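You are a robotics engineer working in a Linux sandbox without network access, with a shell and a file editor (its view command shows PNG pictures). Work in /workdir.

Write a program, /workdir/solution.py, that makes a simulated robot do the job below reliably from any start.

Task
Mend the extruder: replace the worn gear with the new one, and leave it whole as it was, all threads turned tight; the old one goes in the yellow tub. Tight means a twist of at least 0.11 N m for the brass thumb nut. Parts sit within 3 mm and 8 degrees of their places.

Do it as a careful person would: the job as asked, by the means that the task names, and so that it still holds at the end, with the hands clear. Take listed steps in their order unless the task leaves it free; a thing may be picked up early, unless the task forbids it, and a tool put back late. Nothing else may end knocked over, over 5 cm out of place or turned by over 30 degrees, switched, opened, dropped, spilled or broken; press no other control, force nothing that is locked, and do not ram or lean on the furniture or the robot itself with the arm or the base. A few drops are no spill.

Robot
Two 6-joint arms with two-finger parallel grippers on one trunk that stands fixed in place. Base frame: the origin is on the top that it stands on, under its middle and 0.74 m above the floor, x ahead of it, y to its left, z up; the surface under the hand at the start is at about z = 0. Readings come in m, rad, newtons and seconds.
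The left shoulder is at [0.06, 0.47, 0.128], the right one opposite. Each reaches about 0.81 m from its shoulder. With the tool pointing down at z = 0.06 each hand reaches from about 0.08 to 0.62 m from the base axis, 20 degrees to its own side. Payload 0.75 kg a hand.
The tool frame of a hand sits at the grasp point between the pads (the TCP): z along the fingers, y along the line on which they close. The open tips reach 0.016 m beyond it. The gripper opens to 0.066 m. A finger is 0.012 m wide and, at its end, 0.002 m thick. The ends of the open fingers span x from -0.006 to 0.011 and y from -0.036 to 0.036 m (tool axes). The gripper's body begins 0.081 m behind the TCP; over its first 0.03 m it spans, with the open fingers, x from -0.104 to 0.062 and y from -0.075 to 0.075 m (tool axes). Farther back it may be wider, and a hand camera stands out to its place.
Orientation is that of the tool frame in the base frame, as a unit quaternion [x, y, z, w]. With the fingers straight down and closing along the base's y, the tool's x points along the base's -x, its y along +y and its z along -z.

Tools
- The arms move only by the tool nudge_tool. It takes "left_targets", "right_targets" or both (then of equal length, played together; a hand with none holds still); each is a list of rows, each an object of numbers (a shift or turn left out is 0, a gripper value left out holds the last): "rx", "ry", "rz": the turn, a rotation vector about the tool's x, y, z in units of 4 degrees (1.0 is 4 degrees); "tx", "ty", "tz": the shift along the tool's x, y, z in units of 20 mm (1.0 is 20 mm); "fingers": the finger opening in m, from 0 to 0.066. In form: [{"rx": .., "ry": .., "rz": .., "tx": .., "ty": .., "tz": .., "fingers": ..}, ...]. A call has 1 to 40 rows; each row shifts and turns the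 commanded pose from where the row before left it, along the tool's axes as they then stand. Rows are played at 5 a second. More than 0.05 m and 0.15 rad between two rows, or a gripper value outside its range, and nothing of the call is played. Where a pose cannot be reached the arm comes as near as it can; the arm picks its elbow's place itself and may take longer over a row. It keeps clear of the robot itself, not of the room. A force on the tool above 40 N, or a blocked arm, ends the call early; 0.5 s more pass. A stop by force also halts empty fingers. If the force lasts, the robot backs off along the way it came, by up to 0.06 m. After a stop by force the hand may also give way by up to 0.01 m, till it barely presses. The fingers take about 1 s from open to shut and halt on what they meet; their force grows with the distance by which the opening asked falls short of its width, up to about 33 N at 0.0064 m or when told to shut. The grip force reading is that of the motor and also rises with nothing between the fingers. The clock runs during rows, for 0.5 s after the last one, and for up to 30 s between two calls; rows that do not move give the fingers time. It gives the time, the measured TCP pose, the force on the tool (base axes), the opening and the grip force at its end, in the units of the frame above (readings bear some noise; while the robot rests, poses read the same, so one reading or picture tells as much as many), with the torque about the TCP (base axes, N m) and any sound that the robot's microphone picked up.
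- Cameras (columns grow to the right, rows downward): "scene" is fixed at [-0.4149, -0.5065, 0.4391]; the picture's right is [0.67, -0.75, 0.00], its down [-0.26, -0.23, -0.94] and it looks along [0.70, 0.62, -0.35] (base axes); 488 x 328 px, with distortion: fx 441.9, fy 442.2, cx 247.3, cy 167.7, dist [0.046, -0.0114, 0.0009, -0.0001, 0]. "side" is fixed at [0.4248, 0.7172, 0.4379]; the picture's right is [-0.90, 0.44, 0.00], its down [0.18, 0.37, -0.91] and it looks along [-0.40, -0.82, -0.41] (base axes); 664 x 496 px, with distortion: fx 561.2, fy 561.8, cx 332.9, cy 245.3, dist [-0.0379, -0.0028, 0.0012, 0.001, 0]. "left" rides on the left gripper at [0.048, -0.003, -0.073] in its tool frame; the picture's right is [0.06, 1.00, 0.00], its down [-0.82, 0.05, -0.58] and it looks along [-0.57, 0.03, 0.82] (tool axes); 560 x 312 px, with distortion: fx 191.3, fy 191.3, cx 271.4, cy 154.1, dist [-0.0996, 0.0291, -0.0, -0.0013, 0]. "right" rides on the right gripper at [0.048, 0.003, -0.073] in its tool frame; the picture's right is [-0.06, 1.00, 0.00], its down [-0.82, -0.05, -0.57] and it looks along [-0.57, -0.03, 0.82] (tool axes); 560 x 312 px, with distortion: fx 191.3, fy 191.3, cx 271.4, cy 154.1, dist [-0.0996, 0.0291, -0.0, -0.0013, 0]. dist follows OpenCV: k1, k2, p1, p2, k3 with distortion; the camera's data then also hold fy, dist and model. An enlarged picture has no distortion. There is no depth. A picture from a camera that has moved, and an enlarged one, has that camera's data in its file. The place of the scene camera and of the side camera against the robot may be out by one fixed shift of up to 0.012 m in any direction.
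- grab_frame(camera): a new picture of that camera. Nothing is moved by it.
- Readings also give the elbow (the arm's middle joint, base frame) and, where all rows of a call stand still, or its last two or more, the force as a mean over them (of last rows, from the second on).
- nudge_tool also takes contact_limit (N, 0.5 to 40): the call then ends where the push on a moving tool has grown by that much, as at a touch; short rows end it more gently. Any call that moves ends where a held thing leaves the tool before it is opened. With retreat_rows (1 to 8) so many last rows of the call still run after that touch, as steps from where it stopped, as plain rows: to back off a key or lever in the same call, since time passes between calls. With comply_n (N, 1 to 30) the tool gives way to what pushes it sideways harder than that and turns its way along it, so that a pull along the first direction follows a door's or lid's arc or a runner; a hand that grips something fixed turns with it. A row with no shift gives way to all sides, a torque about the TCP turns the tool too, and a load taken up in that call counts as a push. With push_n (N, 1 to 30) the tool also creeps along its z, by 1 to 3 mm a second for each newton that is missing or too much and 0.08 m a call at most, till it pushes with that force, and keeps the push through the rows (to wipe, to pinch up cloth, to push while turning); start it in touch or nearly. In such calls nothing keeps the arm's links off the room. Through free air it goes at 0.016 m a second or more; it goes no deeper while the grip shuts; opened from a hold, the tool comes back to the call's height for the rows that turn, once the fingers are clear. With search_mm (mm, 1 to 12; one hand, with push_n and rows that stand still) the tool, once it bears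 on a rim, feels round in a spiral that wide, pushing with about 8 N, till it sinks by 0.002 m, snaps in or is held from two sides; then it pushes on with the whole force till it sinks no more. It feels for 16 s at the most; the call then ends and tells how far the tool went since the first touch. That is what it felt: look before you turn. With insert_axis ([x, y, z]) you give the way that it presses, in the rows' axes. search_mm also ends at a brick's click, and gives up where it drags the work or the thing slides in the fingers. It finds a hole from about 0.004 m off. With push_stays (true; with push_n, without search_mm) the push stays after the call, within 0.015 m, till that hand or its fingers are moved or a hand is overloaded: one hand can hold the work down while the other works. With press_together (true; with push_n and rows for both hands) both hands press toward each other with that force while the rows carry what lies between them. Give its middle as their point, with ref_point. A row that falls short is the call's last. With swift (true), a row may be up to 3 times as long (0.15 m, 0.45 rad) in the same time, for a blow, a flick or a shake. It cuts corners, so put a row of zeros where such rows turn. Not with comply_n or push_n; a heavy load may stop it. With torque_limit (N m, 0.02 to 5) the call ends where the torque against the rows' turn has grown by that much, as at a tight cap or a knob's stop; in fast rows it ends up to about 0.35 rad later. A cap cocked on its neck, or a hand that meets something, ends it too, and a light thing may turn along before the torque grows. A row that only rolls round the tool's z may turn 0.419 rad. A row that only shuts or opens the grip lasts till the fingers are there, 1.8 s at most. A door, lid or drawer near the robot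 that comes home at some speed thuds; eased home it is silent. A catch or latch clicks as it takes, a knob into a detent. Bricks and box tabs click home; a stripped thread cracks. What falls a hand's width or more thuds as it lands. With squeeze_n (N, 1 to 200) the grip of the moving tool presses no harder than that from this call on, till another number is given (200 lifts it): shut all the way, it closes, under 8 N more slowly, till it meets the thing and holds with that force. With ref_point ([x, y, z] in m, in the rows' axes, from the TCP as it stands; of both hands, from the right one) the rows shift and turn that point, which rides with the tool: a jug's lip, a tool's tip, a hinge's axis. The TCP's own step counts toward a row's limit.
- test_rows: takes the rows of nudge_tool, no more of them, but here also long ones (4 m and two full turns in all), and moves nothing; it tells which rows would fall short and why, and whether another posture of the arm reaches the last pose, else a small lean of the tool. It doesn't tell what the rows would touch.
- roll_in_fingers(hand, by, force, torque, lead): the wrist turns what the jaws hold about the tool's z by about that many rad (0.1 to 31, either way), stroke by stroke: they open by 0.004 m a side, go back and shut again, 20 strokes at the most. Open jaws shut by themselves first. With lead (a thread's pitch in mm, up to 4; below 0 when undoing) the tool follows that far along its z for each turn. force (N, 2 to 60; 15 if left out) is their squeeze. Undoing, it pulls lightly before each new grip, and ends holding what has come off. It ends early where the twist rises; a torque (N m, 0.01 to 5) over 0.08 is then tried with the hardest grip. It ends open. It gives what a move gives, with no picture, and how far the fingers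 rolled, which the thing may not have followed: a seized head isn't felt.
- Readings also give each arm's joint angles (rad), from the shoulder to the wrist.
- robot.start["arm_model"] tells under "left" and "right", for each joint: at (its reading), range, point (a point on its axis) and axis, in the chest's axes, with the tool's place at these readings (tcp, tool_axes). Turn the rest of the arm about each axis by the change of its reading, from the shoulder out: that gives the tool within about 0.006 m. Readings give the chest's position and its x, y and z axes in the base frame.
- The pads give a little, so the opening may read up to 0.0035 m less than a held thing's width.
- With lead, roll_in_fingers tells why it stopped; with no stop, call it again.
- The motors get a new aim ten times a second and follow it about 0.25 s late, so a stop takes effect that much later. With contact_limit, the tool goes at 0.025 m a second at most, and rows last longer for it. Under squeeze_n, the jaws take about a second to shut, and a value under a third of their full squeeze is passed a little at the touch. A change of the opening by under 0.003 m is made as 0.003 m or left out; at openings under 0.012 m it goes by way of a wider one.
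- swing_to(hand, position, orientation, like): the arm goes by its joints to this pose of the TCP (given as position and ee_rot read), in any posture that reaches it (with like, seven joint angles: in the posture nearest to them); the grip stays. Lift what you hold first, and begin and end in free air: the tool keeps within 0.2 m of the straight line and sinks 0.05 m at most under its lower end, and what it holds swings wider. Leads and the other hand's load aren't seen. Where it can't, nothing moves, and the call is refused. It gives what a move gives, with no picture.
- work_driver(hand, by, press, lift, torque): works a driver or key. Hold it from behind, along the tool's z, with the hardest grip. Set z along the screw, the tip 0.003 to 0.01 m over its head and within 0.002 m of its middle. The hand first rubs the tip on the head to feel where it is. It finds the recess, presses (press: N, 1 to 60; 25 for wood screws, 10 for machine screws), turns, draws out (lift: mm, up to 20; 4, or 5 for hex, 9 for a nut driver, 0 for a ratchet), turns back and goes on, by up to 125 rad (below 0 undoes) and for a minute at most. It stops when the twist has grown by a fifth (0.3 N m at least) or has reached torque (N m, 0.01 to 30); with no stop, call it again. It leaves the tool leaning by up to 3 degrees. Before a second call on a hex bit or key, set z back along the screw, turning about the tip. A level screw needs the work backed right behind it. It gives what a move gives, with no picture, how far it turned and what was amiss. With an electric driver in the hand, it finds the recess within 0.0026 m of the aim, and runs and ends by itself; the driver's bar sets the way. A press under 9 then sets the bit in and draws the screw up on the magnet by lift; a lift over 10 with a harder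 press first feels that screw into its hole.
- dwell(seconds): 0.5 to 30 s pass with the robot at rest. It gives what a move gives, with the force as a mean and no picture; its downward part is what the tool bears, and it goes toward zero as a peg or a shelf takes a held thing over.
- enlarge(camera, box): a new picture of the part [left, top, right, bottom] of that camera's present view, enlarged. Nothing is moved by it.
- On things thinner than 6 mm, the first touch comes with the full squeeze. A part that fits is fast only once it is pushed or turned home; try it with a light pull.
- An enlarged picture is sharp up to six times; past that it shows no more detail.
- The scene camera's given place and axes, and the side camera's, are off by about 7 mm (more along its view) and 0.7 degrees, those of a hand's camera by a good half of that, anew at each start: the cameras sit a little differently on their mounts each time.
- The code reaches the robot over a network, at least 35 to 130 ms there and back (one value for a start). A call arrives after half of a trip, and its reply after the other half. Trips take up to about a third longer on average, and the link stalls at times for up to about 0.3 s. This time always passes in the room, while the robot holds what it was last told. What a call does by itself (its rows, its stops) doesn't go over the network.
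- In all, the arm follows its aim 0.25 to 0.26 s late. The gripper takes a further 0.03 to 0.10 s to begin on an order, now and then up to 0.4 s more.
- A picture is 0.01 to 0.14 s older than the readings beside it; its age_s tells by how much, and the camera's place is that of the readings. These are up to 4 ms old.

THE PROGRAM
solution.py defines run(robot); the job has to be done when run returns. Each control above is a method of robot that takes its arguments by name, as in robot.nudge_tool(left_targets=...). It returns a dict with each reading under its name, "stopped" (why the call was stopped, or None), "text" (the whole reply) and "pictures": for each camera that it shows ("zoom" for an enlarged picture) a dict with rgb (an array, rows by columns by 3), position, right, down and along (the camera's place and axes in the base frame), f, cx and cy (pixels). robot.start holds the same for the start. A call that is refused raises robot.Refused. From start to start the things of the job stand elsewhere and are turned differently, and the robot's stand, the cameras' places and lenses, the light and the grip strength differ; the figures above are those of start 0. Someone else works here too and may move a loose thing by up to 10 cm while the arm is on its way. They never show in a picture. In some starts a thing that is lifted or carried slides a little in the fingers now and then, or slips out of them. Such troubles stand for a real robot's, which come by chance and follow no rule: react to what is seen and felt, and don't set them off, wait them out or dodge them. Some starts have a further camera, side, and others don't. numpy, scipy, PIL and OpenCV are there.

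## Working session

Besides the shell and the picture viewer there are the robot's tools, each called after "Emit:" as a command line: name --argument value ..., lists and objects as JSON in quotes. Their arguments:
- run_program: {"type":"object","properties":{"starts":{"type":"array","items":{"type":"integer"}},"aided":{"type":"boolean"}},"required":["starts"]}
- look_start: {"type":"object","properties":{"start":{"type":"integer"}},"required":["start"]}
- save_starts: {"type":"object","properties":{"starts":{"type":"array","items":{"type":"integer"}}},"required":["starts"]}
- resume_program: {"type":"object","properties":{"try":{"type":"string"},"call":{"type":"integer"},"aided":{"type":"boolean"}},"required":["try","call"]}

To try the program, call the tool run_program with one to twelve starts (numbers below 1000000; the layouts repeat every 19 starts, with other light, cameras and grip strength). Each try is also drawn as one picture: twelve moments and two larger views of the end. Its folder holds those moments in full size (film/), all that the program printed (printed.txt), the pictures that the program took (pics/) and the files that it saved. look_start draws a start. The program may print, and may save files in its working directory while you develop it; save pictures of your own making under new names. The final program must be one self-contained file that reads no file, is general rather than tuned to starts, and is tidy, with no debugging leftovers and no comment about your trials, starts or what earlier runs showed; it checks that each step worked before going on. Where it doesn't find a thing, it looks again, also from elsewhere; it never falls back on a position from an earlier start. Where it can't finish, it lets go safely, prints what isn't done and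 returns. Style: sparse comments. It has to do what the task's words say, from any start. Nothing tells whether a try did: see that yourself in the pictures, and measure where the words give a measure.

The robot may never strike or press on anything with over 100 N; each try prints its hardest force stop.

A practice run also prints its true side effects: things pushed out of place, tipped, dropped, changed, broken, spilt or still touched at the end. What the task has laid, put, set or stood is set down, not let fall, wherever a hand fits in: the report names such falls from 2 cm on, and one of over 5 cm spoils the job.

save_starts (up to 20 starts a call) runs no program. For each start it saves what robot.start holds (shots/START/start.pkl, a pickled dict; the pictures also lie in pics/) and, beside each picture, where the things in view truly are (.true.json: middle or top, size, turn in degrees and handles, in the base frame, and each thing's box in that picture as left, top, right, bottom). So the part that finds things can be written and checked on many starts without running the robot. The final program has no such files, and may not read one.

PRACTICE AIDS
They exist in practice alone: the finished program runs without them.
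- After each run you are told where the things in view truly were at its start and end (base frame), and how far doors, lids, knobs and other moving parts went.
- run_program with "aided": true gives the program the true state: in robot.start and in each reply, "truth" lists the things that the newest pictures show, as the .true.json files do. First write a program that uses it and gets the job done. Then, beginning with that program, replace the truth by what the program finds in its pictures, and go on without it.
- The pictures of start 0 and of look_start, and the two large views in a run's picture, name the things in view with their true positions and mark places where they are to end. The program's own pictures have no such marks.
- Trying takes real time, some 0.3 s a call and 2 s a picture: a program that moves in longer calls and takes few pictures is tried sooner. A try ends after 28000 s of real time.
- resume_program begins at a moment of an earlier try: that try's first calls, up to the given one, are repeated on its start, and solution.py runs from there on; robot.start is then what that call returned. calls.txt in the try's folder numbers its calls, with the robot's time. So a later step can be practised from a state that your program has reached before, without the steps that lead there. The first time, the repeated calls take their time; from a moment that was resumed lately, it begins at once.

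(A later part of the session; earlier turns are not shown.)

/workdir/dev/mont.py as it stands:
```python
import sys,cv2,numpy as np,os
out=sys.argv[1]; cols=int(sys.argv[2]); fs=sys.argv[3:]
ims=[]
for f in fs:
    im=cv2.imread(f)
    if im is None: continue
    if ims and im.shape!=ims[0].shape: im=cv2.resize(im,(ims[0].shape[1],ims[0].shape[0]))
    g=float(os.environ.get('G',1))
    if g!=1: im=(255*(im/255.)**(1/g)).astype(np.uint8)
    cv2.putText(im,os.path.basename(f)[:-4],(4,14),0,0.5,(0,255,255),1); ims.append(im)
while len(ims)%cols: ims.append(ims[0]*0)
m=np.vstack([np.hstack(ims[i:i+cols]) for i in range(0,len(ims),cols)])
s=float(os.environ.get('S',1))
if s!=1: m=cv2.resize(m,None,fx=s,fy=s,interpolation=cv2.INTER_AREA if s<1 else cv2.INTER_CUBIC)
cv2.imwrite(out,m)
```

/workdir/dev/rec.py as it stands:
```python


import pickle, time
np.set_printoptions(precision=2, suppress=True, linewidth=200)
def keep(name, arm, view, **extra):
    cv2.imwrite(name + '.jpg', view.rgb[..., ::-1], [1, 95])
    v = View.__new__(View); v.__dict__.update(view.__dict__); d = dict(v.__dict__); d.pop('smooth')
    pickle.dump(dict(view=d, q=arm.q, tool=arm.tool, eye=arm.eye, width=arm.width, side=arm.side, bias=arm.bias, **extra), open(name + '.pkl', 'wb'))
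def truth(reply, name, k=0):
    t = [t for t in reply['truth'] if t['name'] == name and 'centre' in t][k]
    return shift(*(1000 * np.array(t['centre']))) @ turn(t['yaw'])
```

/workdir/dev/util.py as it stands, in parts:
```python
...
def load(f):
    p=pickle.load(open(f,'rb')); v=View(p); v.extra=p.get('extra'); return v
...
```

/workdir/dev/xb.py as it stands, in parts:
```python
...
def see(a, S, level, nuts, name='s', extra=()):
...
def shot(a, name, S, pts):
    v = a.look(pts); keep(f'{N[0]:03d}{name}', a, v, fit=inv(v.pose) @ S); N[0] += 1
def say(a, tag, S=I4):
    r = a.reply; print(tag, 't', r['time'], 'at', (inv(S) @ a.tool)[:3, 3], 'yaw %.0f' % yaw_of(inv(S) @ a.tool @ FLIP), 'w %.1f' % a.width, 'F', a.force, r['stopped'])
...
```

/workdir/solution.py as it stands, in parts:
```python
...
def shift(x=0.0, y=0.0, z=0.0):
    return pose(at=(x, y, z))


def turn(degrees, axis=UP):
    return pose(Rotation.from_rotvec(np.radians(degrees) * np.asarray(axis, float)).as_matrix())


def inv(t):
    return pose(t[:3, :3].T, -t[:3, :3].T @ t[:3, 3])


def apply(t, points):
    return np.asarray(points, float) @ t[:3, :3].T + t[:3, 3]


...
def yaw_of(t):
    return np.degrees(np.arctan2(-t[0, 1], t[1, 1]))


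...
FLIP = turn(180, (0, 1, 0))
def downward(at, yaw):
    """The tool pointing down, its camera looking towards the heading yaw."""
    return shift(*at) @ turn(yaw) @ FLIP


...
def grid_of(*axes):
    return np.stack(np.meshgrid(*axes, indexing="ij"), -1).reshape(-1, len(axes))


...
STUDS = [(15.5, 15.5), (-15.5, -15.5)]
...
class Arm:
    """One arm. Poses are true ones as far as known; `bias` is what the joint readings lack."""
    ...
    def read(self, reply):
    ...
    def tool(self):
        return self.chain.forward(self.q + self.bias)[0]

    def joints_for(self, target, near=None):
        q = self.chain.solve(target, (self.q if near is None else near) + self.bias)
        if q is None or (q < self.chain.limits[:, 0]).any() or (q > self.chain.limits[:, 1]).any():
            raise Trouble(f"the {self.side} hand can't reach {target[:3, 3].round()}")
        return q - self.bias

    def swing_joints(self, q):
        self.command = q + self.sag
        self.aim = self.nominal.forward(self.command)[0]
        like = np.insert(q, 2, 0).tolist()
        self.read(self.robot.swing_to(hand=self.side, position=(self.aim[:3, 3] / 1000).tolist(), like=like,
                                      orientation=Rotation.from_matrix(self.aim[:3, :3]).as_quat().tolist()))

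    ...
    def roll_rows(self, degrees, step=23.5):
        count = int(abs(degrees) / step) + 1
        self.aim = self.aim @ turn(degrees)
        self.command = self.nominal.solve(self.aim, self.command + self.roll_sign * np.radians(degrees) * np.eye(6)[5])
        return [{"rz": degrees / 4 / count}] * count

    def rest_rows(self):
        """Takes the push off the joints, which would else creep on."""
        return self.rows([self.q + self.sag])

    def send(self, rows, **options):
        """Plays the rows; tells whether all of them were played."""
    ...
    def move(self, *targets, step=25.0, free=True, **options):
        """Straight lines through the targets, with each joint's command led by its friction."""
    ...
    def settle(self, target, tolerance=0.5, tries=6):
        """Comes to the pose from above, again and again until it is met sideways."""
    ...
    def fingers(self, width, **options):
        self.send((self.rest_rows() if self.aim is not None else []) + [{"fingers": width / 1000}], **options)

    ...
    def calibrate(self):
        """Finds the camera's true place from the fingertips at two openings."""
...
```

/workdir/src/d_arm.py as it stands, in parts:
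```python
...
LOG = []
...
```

```bash
cd /workdir; cat >> dev/rec.py <<'E'
import base64, zlib, io
class Count:
    def __init__(s, robot, n=0): s.__dict__['r'] = robot; s.__dict__['n'] = [n]
    def __getattr__(s, k):
        v = getattr(s.r, k)
        if k in ('start', 'Refused'): return v
        def f(**kw):
            s.n[0] += 1; return v(**kw)
        return f
class Pk(pickle.Pickler):
    def persistent_id(s, o):
        if isinstance(o, Count): return ('robot',)
        if isinstance(o, type) and globals().get(o.__name__) is o and o.__module__ == __name__: return ('class', o.__name__)
        if isinstance(o, np.ndarray) and o.ndim == 3 and o.size > 1e5: return ('blank', o.shape, o.dtype.str)
    def reducer_override(s, o):
        if not isinstance(o, type) and type(o).__module__ == __name__ and not callable(o): return (object.__new__, (type(o),), o.__dict__)
        return NotImplemented
def mark(name, robot, state):
    with open(f'mark_{name}_{robot.n[0]}.bin', 'wb') as f: Pk(f, 4).dump((robot.n[0], state))
def restore(robot):
    c = Count(robot)
    if 'STATE' not in globals(): return c, None
    u = type('U', (pickle.Unpickler,), {'persistent_load': lambda s, p: c if p[0] == 'robot' else globals()[p[1]] if p[0] == 'class' else np.zeros(p[1], p[2])})
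    c.n[0], state = u(io.BytesIO(zlib.decompress(base64.b64decode(STATE)))).load()
    return c, state
E
cat > dev/mk.sh <<'E'
#!/bin/bash
# mk.sh [-m markfile] files...
cd /workdir; M=""; if [ "$1" = -m ]; then M=$2; shift 2; fi
cat src/*.py dev/rec.py "$@" > solution.py
if [ -n "$M" ]; then python3 -c "
import base64,zlib;print('STATE =',base64.b64encode(zlib.compress(open('$M','rb').read())))" >> solution.py; fi
python3 -c "exec(open('solution.py').read())"
E
chmod +x dev/mk.sh
cat >> dev/xb.py <<'E'
def tr(robot, a, S0):
    d = {}
    for n in robot.grab_frame(camera=a.side)['truth']:
        if n['name'] in ('brass thumb nut', 'extruder motor'):
            p = np.round((inv(S0) @ shift(*1000 * np.array(n['centre'])))[:3, 3]).astype(int).tolist()
            if p[0] > -8 or n['name'][0] == 'e': d[n['name'][0]] = (*p, int(n['yaw']))
    return d
E
cat > dev/x4.py <<'E'
def run(robot):
    robot, st = restore(robot)
    S = truth(robot.start, 'extruder motor'); S[2, 3] = 0; S0 = S.copy()
    a, b = [Arm(robot, s) for s in ('left', 'right')][::1 if S[1, 3] > 0 else -1]; sg = 1 if a.side == 'left' else -1
    a.calibrate()
    b.swing_joints(b.joints_for(downward((200, -380 * sg, 250), 45 * sg)))
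    H = 0 if sg == 1 else 180
    G = lambda x, y, z, back=0, h=H: S @ shift(x, y, z) @ turn(h) @ shift(-back) @ FLIP
    a.swing_joints(a.joints_for(G(0, 0, 200, 90)))
    S = see(a, S, 3, [0, 1]); a.move(G(0, 0, 150, 20)); S = see(a, S, 3, [0, 1])
    x, y = STUDS[0]; EX = [(shift(x, y), (-10, -10, 98), (10, 10, 119))]
    a.fingers(38)
    a.move(G(x, y, 140)); r0 = 150 - np.degrees(a.q[5]) * a.roll_sign
    a.send(a.rest_rows() + a.roll_rows(r0)); h = H - r0
    S = see(a, S, 3, [0, 1]); a.settle(G(x, y, 132, 0, h), 0.7, 8); S = see(a, S, 3, [0, 1])
    z = 119.5
    for k in range(6):
        a.move(G(x, y, z, 0, h), step=4); p = (inv(S) @ a.tool)[:3, 3]
        a.fingers(0); a.send(a.roll_rows(-300))
        print('stroke', k, p, (inv(S) @ a.tool)[:3, 3], tr(robot, a, S0))
        a.send(a.rest_rows() + [{'fingers': 0.038}] + a.roll_rows(300))
        S = see(a, S, 3, [1], extra=EX); z += 0.5
    a.move(G(x, y, z, 0, h), step=4); a.fingers(0)
    for k in range(10):
        a.send(a.roll_rows(-60)); z1 = a.tool[2, 3]
        a.move(shift(z=2) @ a.tool, step=2, free=False); z2 = a.tool[2, 3]; a.send(a.rest_rows())
        print(1860 + 60 * k, 'pull %.1f' % (z2 - z1), tr(robot, a, S0))
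        if z2 - z1 > 1.5: break
        if k == 4:
            a.send(a.rest_rows() + [{'fingers': 0.038}] + a.roll_rows(300)); S = see(a, S, 3, [1], extra=EX); a.move(G(x, y, z, 0, h), step=4); a.fingers(0)
    mark('free', robot, (a, S, S0, H))
    a.fingers(38); print('released', tr(robot, a, S0)); shot(a, 'n', S, apply(S, grid_of([x - 22, x + 22], [y - 22, y + 22], [98, 125])))
    robot.dwell(seconds=3); print('released', tr(robot, a, S0))
    a.move(shift(z=12) @ a.tool); r0 = -150 - np.degrees(a.q[5]) * a.roll_sign; a.send(a.rest_rows() + a.roll_rows(r0)); h = yaw_of(inv(S) @ a.tool @ FLIP)
    S = see(a, S, 3, [1], extra=EX); shot(a, 'n', S, apply(S, grid_of([x - 22, x + 22], [y - 22, y + 22], [98, 125])))
    z = 122.5
    for k in range(6):
        a.move(G(x, y, z, 0, h), step=4); p = (inv(S) @ a.tool)[:3, 3]
        a.fingers(0); a.send(a.roll_rows(300))
        print('on', k, p, (inv(S) @ a.tool)[:3, 3], 'T %.2f' % a.twist, tr(robot, a, S0))
        a.send(a.rest_rows() + [{'fingers': 0.038}] + a.roll_rows(-300))
        S = see(a, S, 3, [1], extra=EX); z -= 0.5
    mark('six', robot, (a, S, S0, H, h))
    for k in range(2):
        a.move(G(x, y, z, 0, h), step=4); a.fingers(0)
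        for j in range(20):
            a.send(a.roll_rows(15)); print('T %.2f lag %.0f' % (a.twist, 1000 * (a.command - a.q)[5] * a.roll_sign), tr(robot, a, S0), a.reply.get('sound', ''), 'crack' in a.reply['text'])
        a.send(a.rest_rows() + [{'fingers': 0.038}] + a.roll_rows(-300)); S = see(a, S, 3, [1], extra=EX)
E
dev/mk.sh dev/xb.py dev/x4.py
```

```text
(no output)
```

Emit:
run_program --starts '[4]' --aided true

```text
start 4: the program ran to its end; ended at 232 s after 220 calls; force stops 0; side effects: ex nut1 is still touched; picture: runs/014_start4/film.png
truly, at the start (base frame, m): extruder motor middle [0.214, -0.04, 0.053], turned -102.0 degrees; idler lever middle [0.203, -0.053, 0.06], turned -102.0 degrees; aluminium spacer middle [0.202, -0.021, 0.06], turned -102.0 degrees; heat sink middle [0.214, -0.04, 0.076], turned -102.0 degrees; cooling fan middle [0.214, -0.04, 0.087], turned -102.0 degrees; fan guard middle [0.214, -0.04, 0.095], turned -102.0 degrees; new gear middle [0.289, 0.274, 0.012], turned -80.0 degrees; brass thumb nut middle [0.202, -0.021, 0.104], turned -102.0 degrees; brass thumb nut middle [0.226, -0.058, 0.104], turned -102.0 degrees; worn gear middle [0.214, -0.04, 0.06], turned -102.0 degrees; yellow tub top [0.245, -0.247, 0.004], turned -95.0 degrees; yellow tub middle [0.245, -0.247, 0.015], turned -95.0 degrees; extruder leaflet middle [0.49, -0.031, 0.133], turned -88.0 degrees; spare part dish middle [0.289, 0.274, 0.006], turned -80.0 degrees; teal t-shirt middle [0.407, -0.552, 0.048], its own corners (two of the hem, then the upper outer ends) [[0.313, -0.561, 0.007], [0.417, -0.534, 0.006], [0.326, -0.682, 0.016], [0.338, -0.493, 0.005]], the middle of its top edge [0.517, -0.585, 0.009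], 12% lying open
truly, at the end (base frame, m): extruder motor middle [0.212, -0.023, 0.058], turned -90.0 degrees; idler lever middle [0.204, -0.038, 0.064], turned -90.0 degrees; aluminium spacer middle [0.196, -0.007, 0.063], turned -90.0 degrees; heat sink middle [0.21, -0.023, 0.081], turned -90.0 degrees; cooling fan middle [0.208, -0.023, 0.092], turned -90.0 degrees; fan guard middle [0.207, -0.023, 0.1], turned -90.0 degrees; new gear middle [0.289, 0.274, 0.012], turned -80.0 degrees; brass thumb nut middle [0.191, -0.007, 0.107], turned -90.0 degrees; brass thumb nut middle [0.222, -0.038, 0.111], turned -153.0 degrees; worn gear middle [0.211, -0.023, 0.065], turned -90.0 degrees; yellow tub top [0.245, -0.247, 0.004], turned -95.0 degrees; yellow tub middle [0.245, -0.247, 0.015], turned -95.0 degrees; extruder leaflet middle [0.49, -0.031, 0.133], turned -88.0 degrees; spare part dish middle [0.289, 0.274, 0.006], turned -80.0 degrees
'e': (7, 2, 53, -108), 'b': (23, 16, 105, -137)}  False
T -0.14 lag 10 {'e': (7, 2, 53, -108), 'b': (23, 16, 105, -152)}  False
T -0.17 lag 14 {'e': (7, 2, 53, -108), 'b': (23, 16, 105, -167)}  False
T -0.16 lag 14 {'e': (7, 2, 53, -108), 'b': (23, 16, 105, 178)}  False
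T -0.16 lag 14 {'e': (7, 2, 53, -108), 'b': (23, 16, 105, 163)}  False
T -0.15 lag 13 {'e': (7, 2, 53, -108), 'b': (23, 16, 105, 148)}  False
T -0.14 lag 11 {'e': (7, 2, 53, -108), 'b': (23, 16, 105, 133)}  False
T -0.12 lag 10 {'e': (7, 2, 53, -108), 'b': (23, 16, 105, 118)}  False
T -0.15 lag 14 {'e': (7, 2, 53, -108), 'b': (23, 16, 105, 103)}  False
T -0.15 lag 14 {'e': (7, 2, 53, -108), 'b': (23, 16, 105, 89)}  False
T -0.13 lag 10 {'e': (7, 2, 53, -108), 'b': (23, 16, 105, 74)}  False
T -0.14 lag 15 {'e': (7, 2, 53, -108), 'b': (23, 16, 105, 59)}  False
T -0.12 lag 13 {'e': (7, 2, 53, -108), 'b': (23, 16, 105, 44)}  False
T -0.16 lag 12 {'e': (7, 2, 53, -108), 'b': (23, 16, 105, 29)}  False
T -0.10 lag 14 {'e': (7, 2, 53, -108), 'b': (23, 16, 105, 14)}  False
T -0.15 lag 11 {'e': (7, 2, 53, -108), 'b': (23, 16, 105, 0)}  False
T -0.12 lag 16 {'e': (7, 2, 53, -108), 'b': (23, 16, 105, -15)}  False
T -0.15 lag 11 {'e': (7, 2, 53, -108), 'b': (23, 16, 105, -30)}  False
T -0.11 lag 11 {'e': (7, 2, 53, -108), 'b': (23, 16, 105, -45)}  False
T -0.10 lag 12 {'e': (7, 2, 53, -108), 'b': (23, 16, 104, -60)}  False
T -0.09 lag 13 {'e': (7, 2, 53, -108), 'b': (23, 16, 104, -75)}  False
T -0.14 lag 12 {'e': (7, 2, 53, -108), 'b': (23, 16, 104, -90)}  False
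T -0.16 lag 4 {'e': (7, 2, 53, -108), 'b': (23, 16, 104, -106)}  False
T -0.14 lag 15 {'e': (7, 2, 53, -108), 'b': (23, 16, 104, -120)}  False
T -0.19 lag 13 {'e': (7, 2, 53, -108), 'b': (23, 16, 104, -135)}  False
T -0.31 lag 19 {'e': (7, 2, 53, -108), 'b': (23, 16, 104, -150)}  False
T -0.36 lag 24 {'e': (7, 2, 53, -108), 'b': (23, 16, 104, -159)}  False
T -0.42 lag 25 {'e': (7, 2, 53, -108), 'b': (23, 16, 104, -168)}  False
T -0.28 lag 9 {'e': (6, 3, 53, -108), 'b': (23, 16, 104, -171)}  False
T -0.22 lag 12 {'e': (6, 3, 53, -108), 'b': (23, 16, 104, -171)}  False
T -0.10 lag 12 {'e': (6, 3, 53, -108), 'b': (23, 16, 104, -171)}  False
T 0.03 lag -0 {'e': (6, 3, 53, -108), 'b': (23, 17, 104, -171)}  False
T -0.12 lag 13 {'e': (6, 3, 53, -108), 'b': (23, 17, 104, -171)}  False
T -0.07 lag 5 {'e': (6, 3, 53, -108), 'b': (23, 17, 104, -171)}  False
T -0.06 lag 7 {'e': (6, 3, 53, -108), 'b': (23, 17, 104, -171)}  False
bad fit 0.22435897435897437
```

```bash
cd /workdir; d=$(ls -d runs/*|tail -1); cat $d/printed.txt | head -70; ls $d/*.bin
```

```text
stroke 0 [ 16.37  15.58 119.51] [ 16.78  14.31 120.  ] {'e': (0, 0, 53, -103), 'b': (16, 15, 105, -163)}
stroke 1 [ 15.75  14.76 119.61] [ 15.82  15.39 119.99] {'e': (0, 0, 53, -103), 'b': (16, 16, 106, 137)}
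stroke 2 [ 15.69  15.05 120.67] [ 15.94  14.89 121.36] {'e': (0, 0, 53, -103), 'b': (16, 16, 106, 74)}
stroke 3 [ 14.22  15.8  121.79] [ 14.84  16.24 122.18] {'e': (0, 0, 53, -103), 'b': (16, 16, 107, 13)}
stroke 4 [ 15.48  16.18 122.72] [ 16.    15.26 123.32] {'e': (0, 0, 53, -103), 'b': (16, 16, 107, -47)}
stroke 5 [ 15.74  15.12 122.31] [ 16.33  14.82 122.68] {'e': (0, 0, 53, -103), 'b': (16, 16, 108, -109)}
1860 pull 0.1 {'e': (0, 0, 53, -103), 'b': (16, 15, 108, -50)}
1920 pull 0.2 {'e': (1, 0, 53, -103), 'b': (17, 15, 108, 9)}
1980 pull 0.1 {'e': (1, 0, 53, -103), 'b': (17, 15, 108, 69)}
2040 pull 0.1 {'e': (1, 0, 53, -103), 'b': (17, 15, 108, 129)}
2100 pull 0.3 {'e': (1, -1, 53, -103), 'b': (17, 15, 109, -172)}
2160 pull 0.1 {'e': (1, -1, 53, -103), 'b': (17, 15, 109, -113)}
2220 pull 3.5 {'e': (1, -1, 53, -103), 'b': (16, 15, 113, -54)}
released {'e': (1, -1, 53, -103), 'b': (17, 15, 109, -54)}
released {'e': (1, -1, 53, -103), 'b': (17, 15, 109, -54)}
on 0 [ 16.07  15.71 122.12] [ 17.08  16.91 121.5 ] T -0.10 {'e': (2, 0, 53, -104), 'b': (18, 15, 108, 6)}
on 1 [ 15.29  16.01 121.35] [ 15.77  15.72 121.04] T -0.12 {'e': (2, 0, 53, -104), 'b': (18, 15, 108, 68)}
on 2 [ 16.74  14.97 121.76] [ 19.26  17.49 121.57] T -0.14 {'e': (4, 1, 53, -106), 'b': (20, 16, 107, 129)}
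on 3 [ 14.85  16.06 121.01] [ 15.24  15.76 120.61] T -0.11 {'e': (4, 1, 53, -106), 'b': (20, 16, 106, -168)}
on 4 [ 15.04  16.69 119.74] [ 15.14  15.67 119.54] T -0.11 {'e': (4, 1, 53, -106), 'b': (20, 16, 106, -107)}
on 5 [ 17.46  15.99 119.97] [ 19.72  17.73 119.84] T -0.15 {'e': (7, 2, 53, -108), 'b': (23, 16, 105, -48)}
T -0.14 lag 7 {'e': (7, 2, 53, -108), 'b': (23, 16, 105, -63)}  False
T -0.14 lag 8 {'e': (7, 2, 53, -108), 'b': (23, 16, 105, -77)}  False
T -0.11 lag 9 {'e': (7, 2, 53, -108), 'b': (23, 16, 105, -92)}  False
T -0.17 lag 10 {'e': (7, 2, 53, -108), 'b': (23, 16, 105, -107)}  False
T -0.16 lag 12 {'e': (7, 2, 53, -108), 'b': (23, 16, 105, -122)}  False
T -0.18 lag 12 {'e': (7, 2, 53, -108), 'b': (23, 16, 105, -137)}  False
T -0.14 lag 10 {'e': (7, 2, 53, -108), 'b': (23, 16, 105, -152)}  False
T -0.17 lag 14 {'e': (7, 2, 53, -108), 'b': (23, 16, 105, -167)}  False
T -0.16 lag 14 {'e': (7, 2, 53, -108), 'b': (23, 16, 105, 178)}  False
T -0.16 lag 14 {'e': (7, 2, 53, -108), 'b': (23, 16, 105, 163)}  False
T -0.15 lag 13 {'e': (7, 2, 53, -108), 'b': (23, 16, 105, 148)}  False
T -0.14 lag 11 {'e': (7, 2, 53, -108), 'b': (23, 16, 105, 133)}  False
T -0.12 lag 10 {'e': (7, 2, 53, -108), 'b': (23, 16, 105, 118)}  False
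T -0.15 lag 14 {'e': (7, 2, 53, -108), 'b': (23, 16, 105, 103)}  False
T -0.15 lag 14 {'e': (7, 2, 53, -108), 'b': (23, 16, 105, 89)}  False
T -0.13 lag 10 {'e': (7, 2, 53, -108), 'b': (23, 16, 105, 74)}  False
T -0.14 lag 15 {'e': (7, 2, 53, -108), 'b': (23, 16, 105, 59)}  False
T -0.12 lag 13 {'e': (7, 2, 53, -108), 'b': (23, 16, 105, 44)}  False
T -0.16 lag 12 {'e': (7, 2, 53, -108), 'b': (23, 16, 105, 29)}  False
T -0.10 lag 14 {'e': (7, 2, 53, -108), 'b': (23, 16, 105, 14)}  False
T -0.15 lag 11 {'e': (7, 2, 53, -108), 'b': (23, 16, 105, 0)}  False
T -0.12 lag 16 {'e': (7, 2, 53, -108), 'b': (23, 16, 105, -15)}  False
T -0.15 lag 11 {'e': (7, 2, 53, -108), 'b': (23, 16, 105, -30)}  False
T -0.11 lag 11 {'e': (7, 2, 53, -108), 'b': (23, 16, 105, -45)}  False
T -0.10 lag 12 {'e': (7, 2, 53, -108), 'b': (23, 16, 104, -60)}  False
T -0.09 lag 13 {'e': (7, 2, 53, -108), 'b': (23, 16, 104, -75)}  False
T -0.14 lag 12 {'e': (7, 2, 53, -108), 'b': (23, 16, 104, -90)}  False
T -0.16 lag 4 {'e': (7, 2, 53, -108), 'b': (23, 16, 104, -106)}  False
T -0.14 lag 15 {'e': (7, 2, 53, -108), 'b': (23, 16, 104, -120)}  False
T -0.19 lag 13 {'e': (7, 2, 53, -108), 'b': (23, 16, 104, -135)}  False
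T -0.31 lag 19 {'e': (7, 2, 53, -108), 'b': (23, 16, 104, -150)}  False
T -0.36 lag 24 {'e': (7, 2, 53, -108), 'b': (23, 16, 104, -159)}  False
T -0.42 lag 25 {'e': (7, 2, 53, -108), 'b': (23, 16, 104, -168)}  False
T -0.28 lag 9 {'e': (6, 3, 53, -108), 'b': (23, 16, 104, -171)}  False
T -0.22 lag 12 {'e': (6, 3, 53, -108), 'b': (23, 16, 104, -171)}  False
T -0.10 lag 12 {'e': (6, 3, 53, -108), 'b': (23, 16, 104, -171)}  False
T 0.03 lag -0 {'e': (6, 3, 53, -108), 'b': (23, 17, 104, -171)}  False
T -0.12 lag 13 {'e': (6, 3, 53, -108), 'b': (23, 17, 104, -171)}  False
T -0.07 lag 5 {'e': (6, 3, 53, -108), 'b': (23, 17, 104, -171)}  False
T -0.06 lag 7 {'e': (6, 3, 53, -108), 'b': (23, 17, 104, -171)}  False
bad fit 0.22435897435897437
runs/014_start4/mark_free_86.bin
runs/014_start4/mark_six_131.bin
```

```bash
cd /workdir; cat > dev/x5.py <<'E'
def run(robot):
    robot, st = restore(robot)
    S = truth(robot.start, 'extruder motor'); S[2, 3] = 0; S0 = S.copy()
    a, b = [Arm(robot, s) for s in ('left', 'right')][::1 if S[1, 3] > 0 else -1]; sg = 1 if a.side == 'left' else -1
    a.calibrate()
    b.swing_joints(b.joints_for(downward((200, -380 * sg, 250), 45 * sg)))
    H = 0 if sg == 1 else 180
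    G = lambda x, y, z, back=0, h=H: S @ shift(x, y, z) @ turn(h) @ shift(-back) @ FLIP
    a.swing_joints(a.joints_for(G(0, 0, 200, 90)))
    S = see(a, S, 3, [0, 1]); a.move(G(0, 0, 150, 20)); S = see(a, S, 3, [0, 1])
    cube = lambda h, z0, z1: grid_of([-h, h], [-h, h], [z0, z1])
    def setdown(name, xy, zt, half, height, op):
        T = downward((*xy, 150), -90 * sg); a.move(T); shot(a, name + '_hand', a.tool @ FLIP @ shift(0, 0, -zt), apply(a.tool, cube(half + 6, zt - height, zt)))
        T[2, 3] = zt + 10; a.move(T); T[2, 3] = zt - 3; a.move(T, step=3, free=False); say(a, 'set ' + name)
        P = a.tool @ FLIP @ shift(0, 0, -zt); a.fingers(op); box = apply(P, cube(half + 6, 0, height)); shot(a, name + '_t', P, box)
        for dz, back in ((20, 0), (45, 20), (80, 60)):
            a.move(shift(z=dz) @ P @ shift(-back, 0, zt) @ FLIP); shot(a, name + '_t', P, box)
        T = a.tool.copy(); T[2, 3] = 150; a.move(T)
    def tour(name, level, nuts):
        nonlocal S
        for back, z, h in ((60, 150, H), (30, 135, H + 90), (30, 135, H - 90), (10, 135, H)):
            a.move(G(0, 0, z, back, h)); S = see(a, S, level, nuts); shot(a, name, S, apply(S, cube(26, 50 if level == 0 else 70, 106)))
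    spots = {4: [(90, -150), (135, -155), (110, -220), (110, -290), (240, -350), (320, -350)], 7: [(110, 150), (100, 190), (100, 260), (200, 345), (330, 330), (340, 260)]}[4 if sg < 0 else 7]
    nuts = [0, 1]
    for i in (0, 1):
        x, y = STUDS[i]; EX = [(shift(x, y), (-10, -10, 98), (10, 10, 119))]
        a.fingers(38)
        a.move(G(x, y, 145)); r0 = 165 - np.degrees(a.q[5]) * a.roll_sign
        a.send(a.rest_rows() + a.roll_rows(r0)); h = H - r0
        S = see(a, S, 3, nuts); a.move(G(x, y, 128, 0, h)); S = see(a, S, 3, nuts); nuts.remove(i)
        for k in range(7):
            if k:
                a.send(a.rest_rows() + [{'fingers': 0.038}] + a.roll_rows(330)); S = see(a, S, 3, nuts, extra=EX)
            a.settle(G(x, y, 119.5 + 0.45 * k, 0, h), 0.8, 5)
            a.fingers(0); a.send(a.roll_rows(-330))
        z1 = a.tool[2, 3]; a.move(shift(z=3) @ a.tool, step=2, free=False); print('pull %.1f' % (a.tool[2, 3] - z1), tr(robot, a, S0))
        a.move(shift(z=22) @ a.tool, step=6); a.send(a.rest_rows() + a.roll_rows(165))
        setdown('nut', spots[i], 20, 10, 13, 38)
    mark('nonuts', robot, (a, b, S, S0, H))
    for level, name, z0, z1, tip in ((3, 'guard', 92, 98, 93.5), (2, 'fan', 82, 92, 85), (1, 'sink', 70, 82, 73)):
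        a.fingers(60); tour(name + '_on', level, [])
        a.settle(G(0, 0, 126, -3), 0.8, 5); S = see(a, S, level, []); a.move(G(0, 0, tip + 16, -3), step=5); S = see(a, S, level, []); say(a, 'at ' + name, S)
        a.fingers(0); say(a, 'grip', S); shot(a, name + '_grip', S, apply(S, cube(26, z0, 106)))
        zt = (inv(S) @ a.tool)[2, 3] - z0
        a.move(shift(z=114 - z0) @ a.tool, step=3, free=False); say(a, 'lifted', S); print(tr(robot, a, S0))
        shot(a, name + '_up', S, apply(S, cube(28, 90, 126))); S = see(a, S, level - 1, [], extra=[(inv(S) @ a.tool @ FLIP, (-24, -22, -zt), (19, 22, z1 - z0 - zt))])
        T = a.tool.copy(); T[2, 3] = 160; a.move(T)
        setdown(name, spots[5 - level], zt, 24, z1 - z0, 60)
    a.fingers(30); tour('gear_on', 0, [])
    mark('open', robot, (a, b, S, S0, H))
    a.settle(G(0, 0, 95, -2), 0.8, 5); S = see(a, S, 0, []); shot(a, 'gear_near', S, apply(S, cube(20, 50, 72)))
    pickle.dump((LOG, {k: v for k, v in robot.start.items() if k != 'pictures'}), open('log.pkl', 'wb'))
E
dev/mk.sh dev/xb.py dev/x5.py
```

```text
(no output)
```

Emit:
run_program --starts '[4,7]' --aided true

```text
start 4: the program crashed; ended at 247 s after 152 calls; force stops 0; side effects: none; picture: runs/015_start4/film.png
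truly, at the start (base frame, m): extruder motor middle [0.214, -0.04, 0.053], turned -102.0 degrees; idler lever middle [0.203, -0.053, 0.06], turned -102.0 degrees; aluminium spacer middle [0.202, -0.021, 0.06], turned -102.0 degrees; heat sink middle [0.214, -0.04, 0.076], turned -102.0 degrees; cooling fan middle [0.214, -0.04, 0.087], turned -102.0 degrees; fan guard middle [0.214, -0.04, 0.095], turned -102.0 degrees; new gear middle [0.289, 0.274, 0.012], turned -80.0 degrees; brass thumb nut middle [0.202, -0.021, 0.104], turned -102.0 degrees; brass thumb nut middle [0.226, -0.058, 0.104], turned -102.0 degrees; worn gear middle [0.214, -0.04, 0.06], turned -102.0 degrees; yellow tub top [0.245, -0.247, 0.004], turned -95.0 degrees; yellow tub middle [0.245, -0.247, 0.015], turned -95.0 degrees; extruder leaflet middle [0.49, -0.031, 0.133], turned -88.0 degrees; spare part dish middle [0.289, 0.274, 0.006], turned -80.0 degrees; teal t-shirt middle [0.407, -0.552, 0.048], its own corners (two of the hem, then the upper outer ends) [[0.313, -0.561, 0.007], [0.417, -0.534, 0.006], [0.326, -0.682, 0.016], [0.338, -0.493, 0.005]], the middle of its top edge [0.517, -0.585, 0.009], 12% lying open
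truly, at the end (base frame, m): extruder motor middle [0.215, -0.044, 0.053], turned -106.0 degrees; idler lever middle [0.204, -0.057, 0.06], turned -106.0 degrees; aluminium spacer middle [0.204, -0.025, 0.06], turned -106.0 degrees; heat sink middle [0.215, -0.044, 0.076], turned -106.0 degrees; cooling fan middle [0.215, -0.044, 0.087], turned -106.0 degrees; fan guard middle [0.215, -0.044, 0.095], turned -106.0 degrees; new gear middle [0.289, 0.274, 0.012], turned -80.0 degrees; brass thumb nut middle [0.134, -0.156, 0.007], turned -105.0 degrees; brass thumb nut middle [0.088, -0.151, 0.007], turned -94.0 degrees; worn gear middle [0.215, -0.044, 0.06], turned -106.0 degrees; yellow tub top [0.245, -0.247, 0.004], turned -95.0 degrees; yellow tub middle [0.245, -0.247, 0.015], turned -95.0 degrees; extruder leaflet middle [0.49, -0.031, 0.133], turned -88.0 degrees; spare part dish middle [0.289, 0.274, 0.006], turned -80.0 degrees
pull 4.1 {'e': (4, 2, 53, -106), 'b': (19, 16, 113, 44)}
set nut t 115.6 at [  89.35 -149.48   18.73] yaw 90 w 18.7 F [-0.4  0.3  9.4] None
pull 4.7 {'e': (4, 2, 53, -106), 'b': (135, -100, 7, -94)}
set nut t 232.8 at [ 135.9  -155.17   18.57] yaw 90 w 18.5 F [ 1.6  2.1 12.4] None
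Traceback (most recent call last):
  File "solution.py", line 631, in run
    a.fingers(60); tour(name + '_on', level, [])
                   ~~~~^^^^^^^^^^^^^^^^^^^^^^^^^
  File "solution.py", line 612, in tour
    a.move(G(0, 0, z, back, h)); S = see(a, S, level, nuts); shot(a, name, S, apply(S, cube(26, 50 if level == 0 else 70, 106)))
    ~~~~~~^^^^^^^^^^^^^^^^^^^^^
  File "solution.py", line 448, in move
    path.append(self.joints_for(between, path[-1]))
                ~~~~~~~~~~~~~~~^^^^^^^^^^^^^^^^^^^
  File "solution.py", line 390, in joints_for
    raise Trouble(f"the {self.side} hand can't reach {target[:3, 3].round()}")
<run_path>.Trouble: the right hand can't reach [218. -41. 135.]

start 7: the program ran to its end; ended at 388 s after 267 calls; force stops 0; side effects: none; picture: runs/015_start7/film.png
truly, at the start (base frame, m): extruder motor middle [0.206, 0.009, 0.053], turned -80.0 degrees; idler lever middle [0.201, -0.008, 0.06], turned -80.0 degrees; aluminium spacer middle [0.188, 0.022, 0.06], turned -80.0 degrees; heat sink middle [0.206, 0.009, 0.076], turned -80.0 degrees; cooling fan middle [0.206, 0.009, 0.087], turned -80.0 degrees; fan guard middle [0.206, 0.009, 0.095], turned -80.0 degrees; new gear middle [0.219, 0.229, 0.012], turned -123.0 degrees; brass thumb nut middle [0.188, 0.022, 0.104], turned -80.0 degrees; brass thumb nut middle [0.224, -0.003, 0.104], turned -80.0 degrees; worn gear middle [0.206, 0.009, 0.06], turned -80.0 degrees; yellow tub top [0.24, -0.193, 0.004], turned -87.0 degrees; yellow tub middle [0.24, -0.193, 0.015], turned -87.0 degrees; extruder leaflet middle [0.5, -0.042, 0.133], turned -87.0 degrees; spare part dish middle [0.219, 0.229, 0.006], turned -123.0 degrees; teal t-shirt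 middle [0.407, -0.502, 0.048], its own corners (two of the hem, then the upper outer ends) [[0.313, -0.511, 0.007], [0.417, -0.484, 0.006], [0.326, -0.632, 0.016], [0.338, -0.443, 0.005]], the middle of its top edge [0.517, -0.535, 0.009], 12% lying open; wash basket middle [0.415, -0.525, 0.043], turned -90.0 degrees
truly, at the end (base frame, m): extruder motor middle [0.207, 0.01, 0.053], turned -78.0 degrees; idler lever middle [0.203, -0.006, 0.06], turned -78.0 degrees; aluminium spacer middle [0.189, 0.022, 0.06], turned -78.0 degrees; heat sink middle [0.324, 0.325, 0.006], turned -91.0 degrees; cooling fan middle [0.193, 0.342, 0.005], turned -91.0 degrees; fan guard middle [0.09, 0.259, 0.003], turned -91.0 degrees; new gear middle [0.219, 0.229, 0.012], turned -123.0 degrees; brass thumb nut middle [0.09, 0.185, 0.007], turned -113.0 degrees; brass thumb nut middle [0.098, 0.147, 0.007], turned -117.0 degrees; worn gear middle [0.207, 0.01, 0.06], turned -78.0 degrees; yellow tub top [0.24, -0.193, 0.004], turned -87.0 degrees; yellow tub middle [0.24, -0.193, 0.015], turned -87.0 degrees; spare part dish middle [0.219, 0.229, 0.006], turned -123.0 degrees; extruder leaflet middle [0.5, -0.042, 0.133], turned -87.0 degrees; teal t-shirt middle [0.407, -0.502, 0.048], its own corners (two of the hem, then the upper outer ends) [[0.313, -0.511, 0.007], [0.417, -0.484, 0.006], [0.326, -0.632, 0.016], [0.338, -0.443, 0.005]], the middle of its top edge [0.517, -0.535, 0.009], 12% lying open; wash basket middle [0.415, -0.525, 0.043], turned -90.0 degrees
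pull 2.6 {'e': (-1, 1, 53, -78), 'b': (14, 17, 111, 67)}
set nut t 107.4 at [110.03 150.75  19.68] yaw -90 w 18.5 F [ 1.3 -1.1 13.3] None
pull 1.2 {'e': (-1, 1, 53, -78)}
set nut t 221.2 at [100.7  188.14  18.73] yaw -90 w 18.5 F [ 1.   0.  14.7] None
at guard t 254.3 at [  3.3   -0.03 110.38] yaw -0 w 59.5 F [-0.5 -1.8  4.5] None
grip t 256.5 at [  2.37  -0.43 109.54] yaw -0 w 41.4 F [-1.4  2.   0.2] None
lifted t 258.9 at [  3.33  -0.04 130.41] yaw 0 w 41.4 F [ 0.7  1.9 -5.9] None
{'e': (-1, 1, 53, -78)}
set guard t 267.3 at [ 99.53 259.91  16.96] yaw -90 w 41.4 F [-2.7  1.1 13.9] None
at fan t 297.3 at [  2.43   0.34 100.49] yaw -0 w 60.5 F [ 0.8 -1.7  4.2] None
grip t 299.5 at [  0.95   0.18 100.27] yaw -0 w 41.4 F [-4.2 11.6  0.1] None
lifted t 302.5 at [  0.92   0.17 124.59] yaw -0 w 41.4 F [-1.  -0.1 -6.7] None
{'e': (-1, 1, 53, -78)}
set fan t 311.5 at [199.68 345.23  17.04] yaw -90 w 41.4 F [ 1.7  1.2 12.6] None
at sink t 342.8 at [ 4.26  1.   89.62] yaw 0 w 60.5 F [ 0.9 -1.3  4.2] None
grip t 345.0 at [ 3.41  0.81 90.22] yaw 0 w 41.4 F [-5.6 12.8 -1.4] None
lifted t 348.8 at [  3.73   1.02 128.26] yaw 0 w 41.4 F [-0.5  0.3 -6.8] None
{'e': (-1, 1, 53, -78)}
set sink t 357.3 at [330.6  329.59  18.21] yaw -90 w 41.4 F [ 1.3 -0.3  4.7] None
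```

```bash
cd /workdir; cd runs/015_start7; ls *.jpg | grep -v 's.jpg' | tr '\n' ' '; cd ../..; G=1.35 python3 dev/mont.py pics/m.png 3 $(ls runs/015_start7/*fan_on.jpg | head -3) $(ls runs/015_start7/*sink_on.jpg | head -3) $(ls runs/015_start7/*gear_on.jpg) runs/015_start7/*gear_near.jpg runs/015_start7/*sink_up.jpg
```

```text
010nut_hand.jpg 011nut_t.jpg 012nut_t.jpg 013nut_t.jpg 014nut_t.jpg 023nut_hand.jpg 024nut_t.jpg 025nut_t.jpg 026nut_t.jpg 027nut_t.jpg 029guard_on.jpg 031guard_on.jpg 033guard_on.jpg 035guard_on.jpg 038guard_grip.jpg 039guard_up.jpg 041guard_hand.jpg 042guard_t.jpg 043guard_t.jpg 044guard_t.jpg 045guard_t.jpg 047fan_on.jpg 049fan_on.jpg 051fan_on.jpg 053fan_on.jpg 056fan_grip.jpg 057fan_up.jpg 059fan_hand.jpg 060fan_t.jpg 061fan_t.jpg 062fan_t.jpg 063fan_t.jpg 065sink_on.jpg 067sink_on.jpg 069sink_on.jpg 071sink_on.jpg 074sink_grip.jpg 075sink_up.jpg 077sink_hand.jpg 078sink_t.jpg 079sink_t.jpg 080sink_t.jpg 081sink_t.jpg 083gear_on.jpg 085gear_on.jpg 087gear_on.jpg 089gear_on.jpg 091gear_near.jpg 
```

View /workdir/pics/m.png

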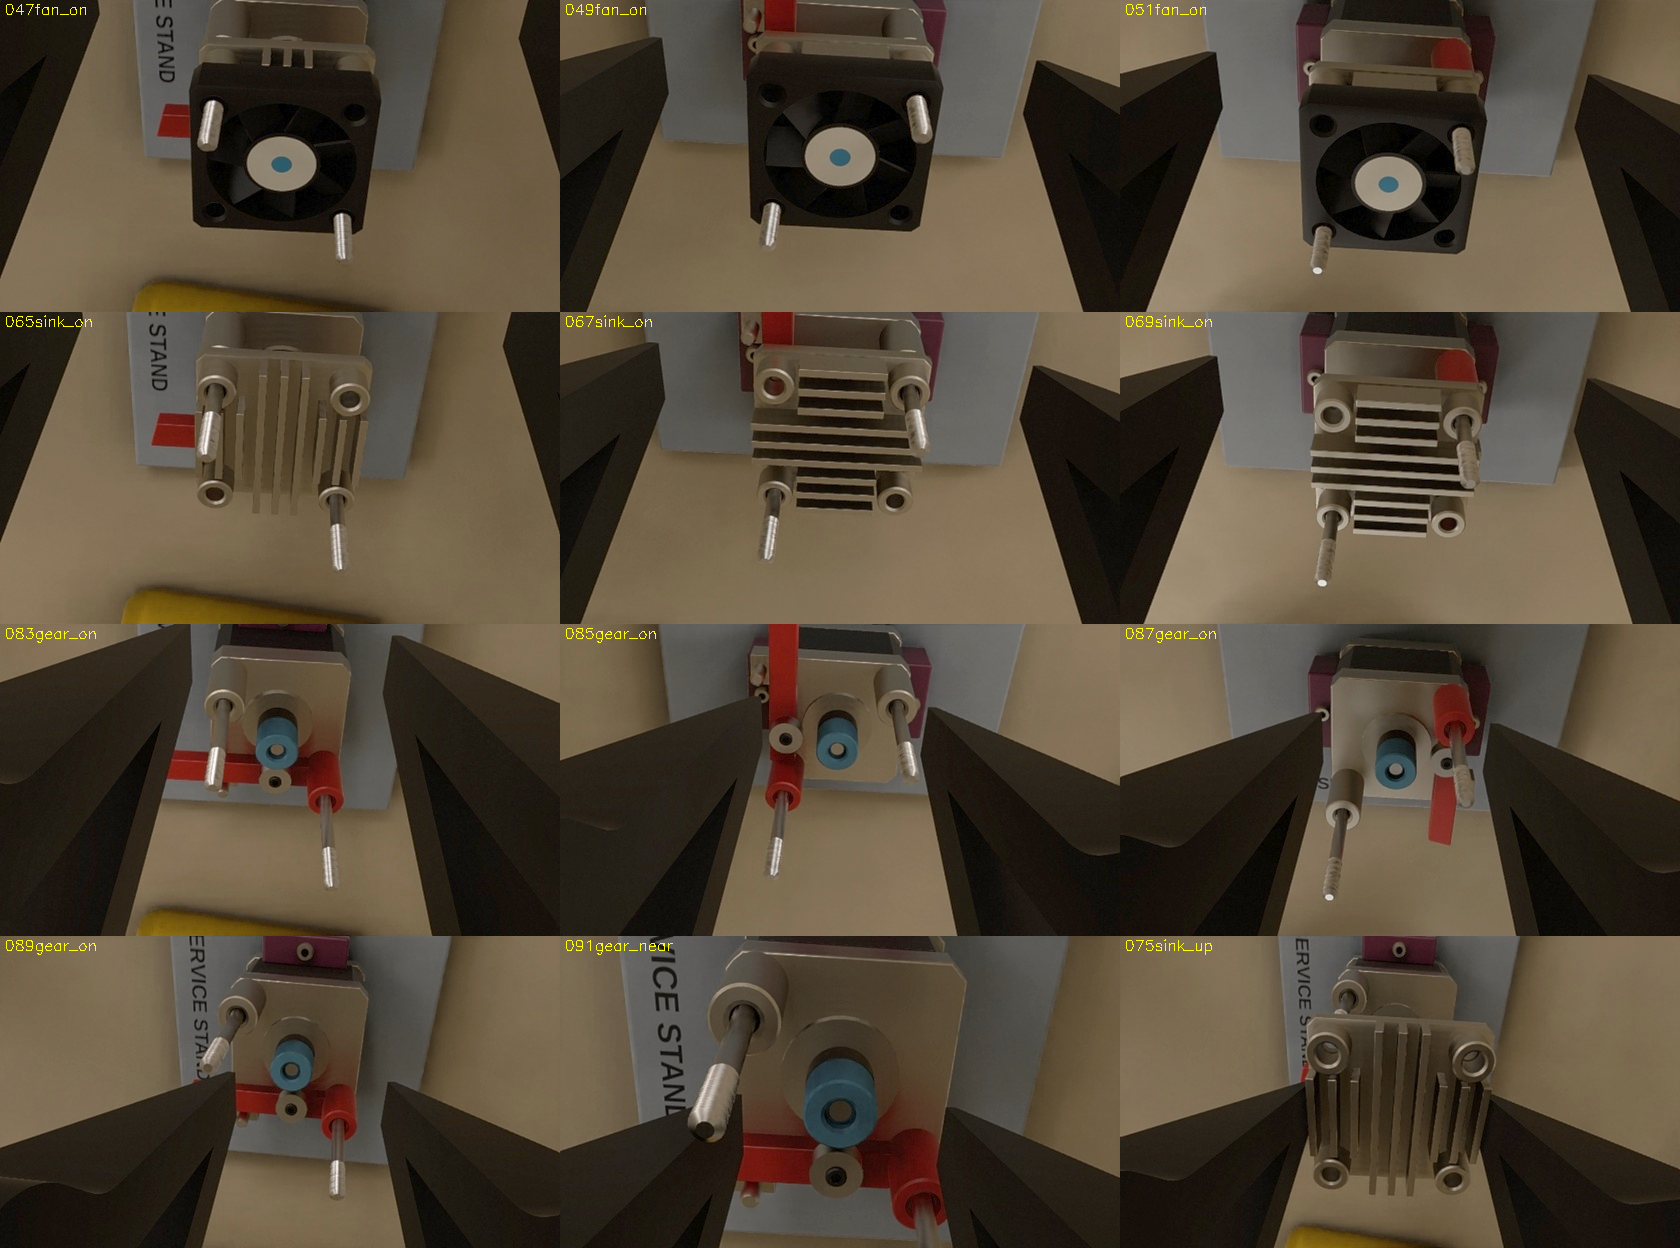

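```bash
cd /workdir; R=runs/015_start7; G=1.35 python3 dev/mont.py pics/m.png 3 $R/010nut_hand.jpg $R/011nut_t.jpg $R/013nut_t.jpg $R/039guard_up.jpg $R/041guard_hand.jpg $R/044guard_t.jpg $R/057fan_up.jpg $R/059fan_hand.jpg $R/062fan_t.jpg $R/077sink_hand.jpg $R/079sink_t.jpg $R/081sink_t.jpg
```

```text
(no output)
```

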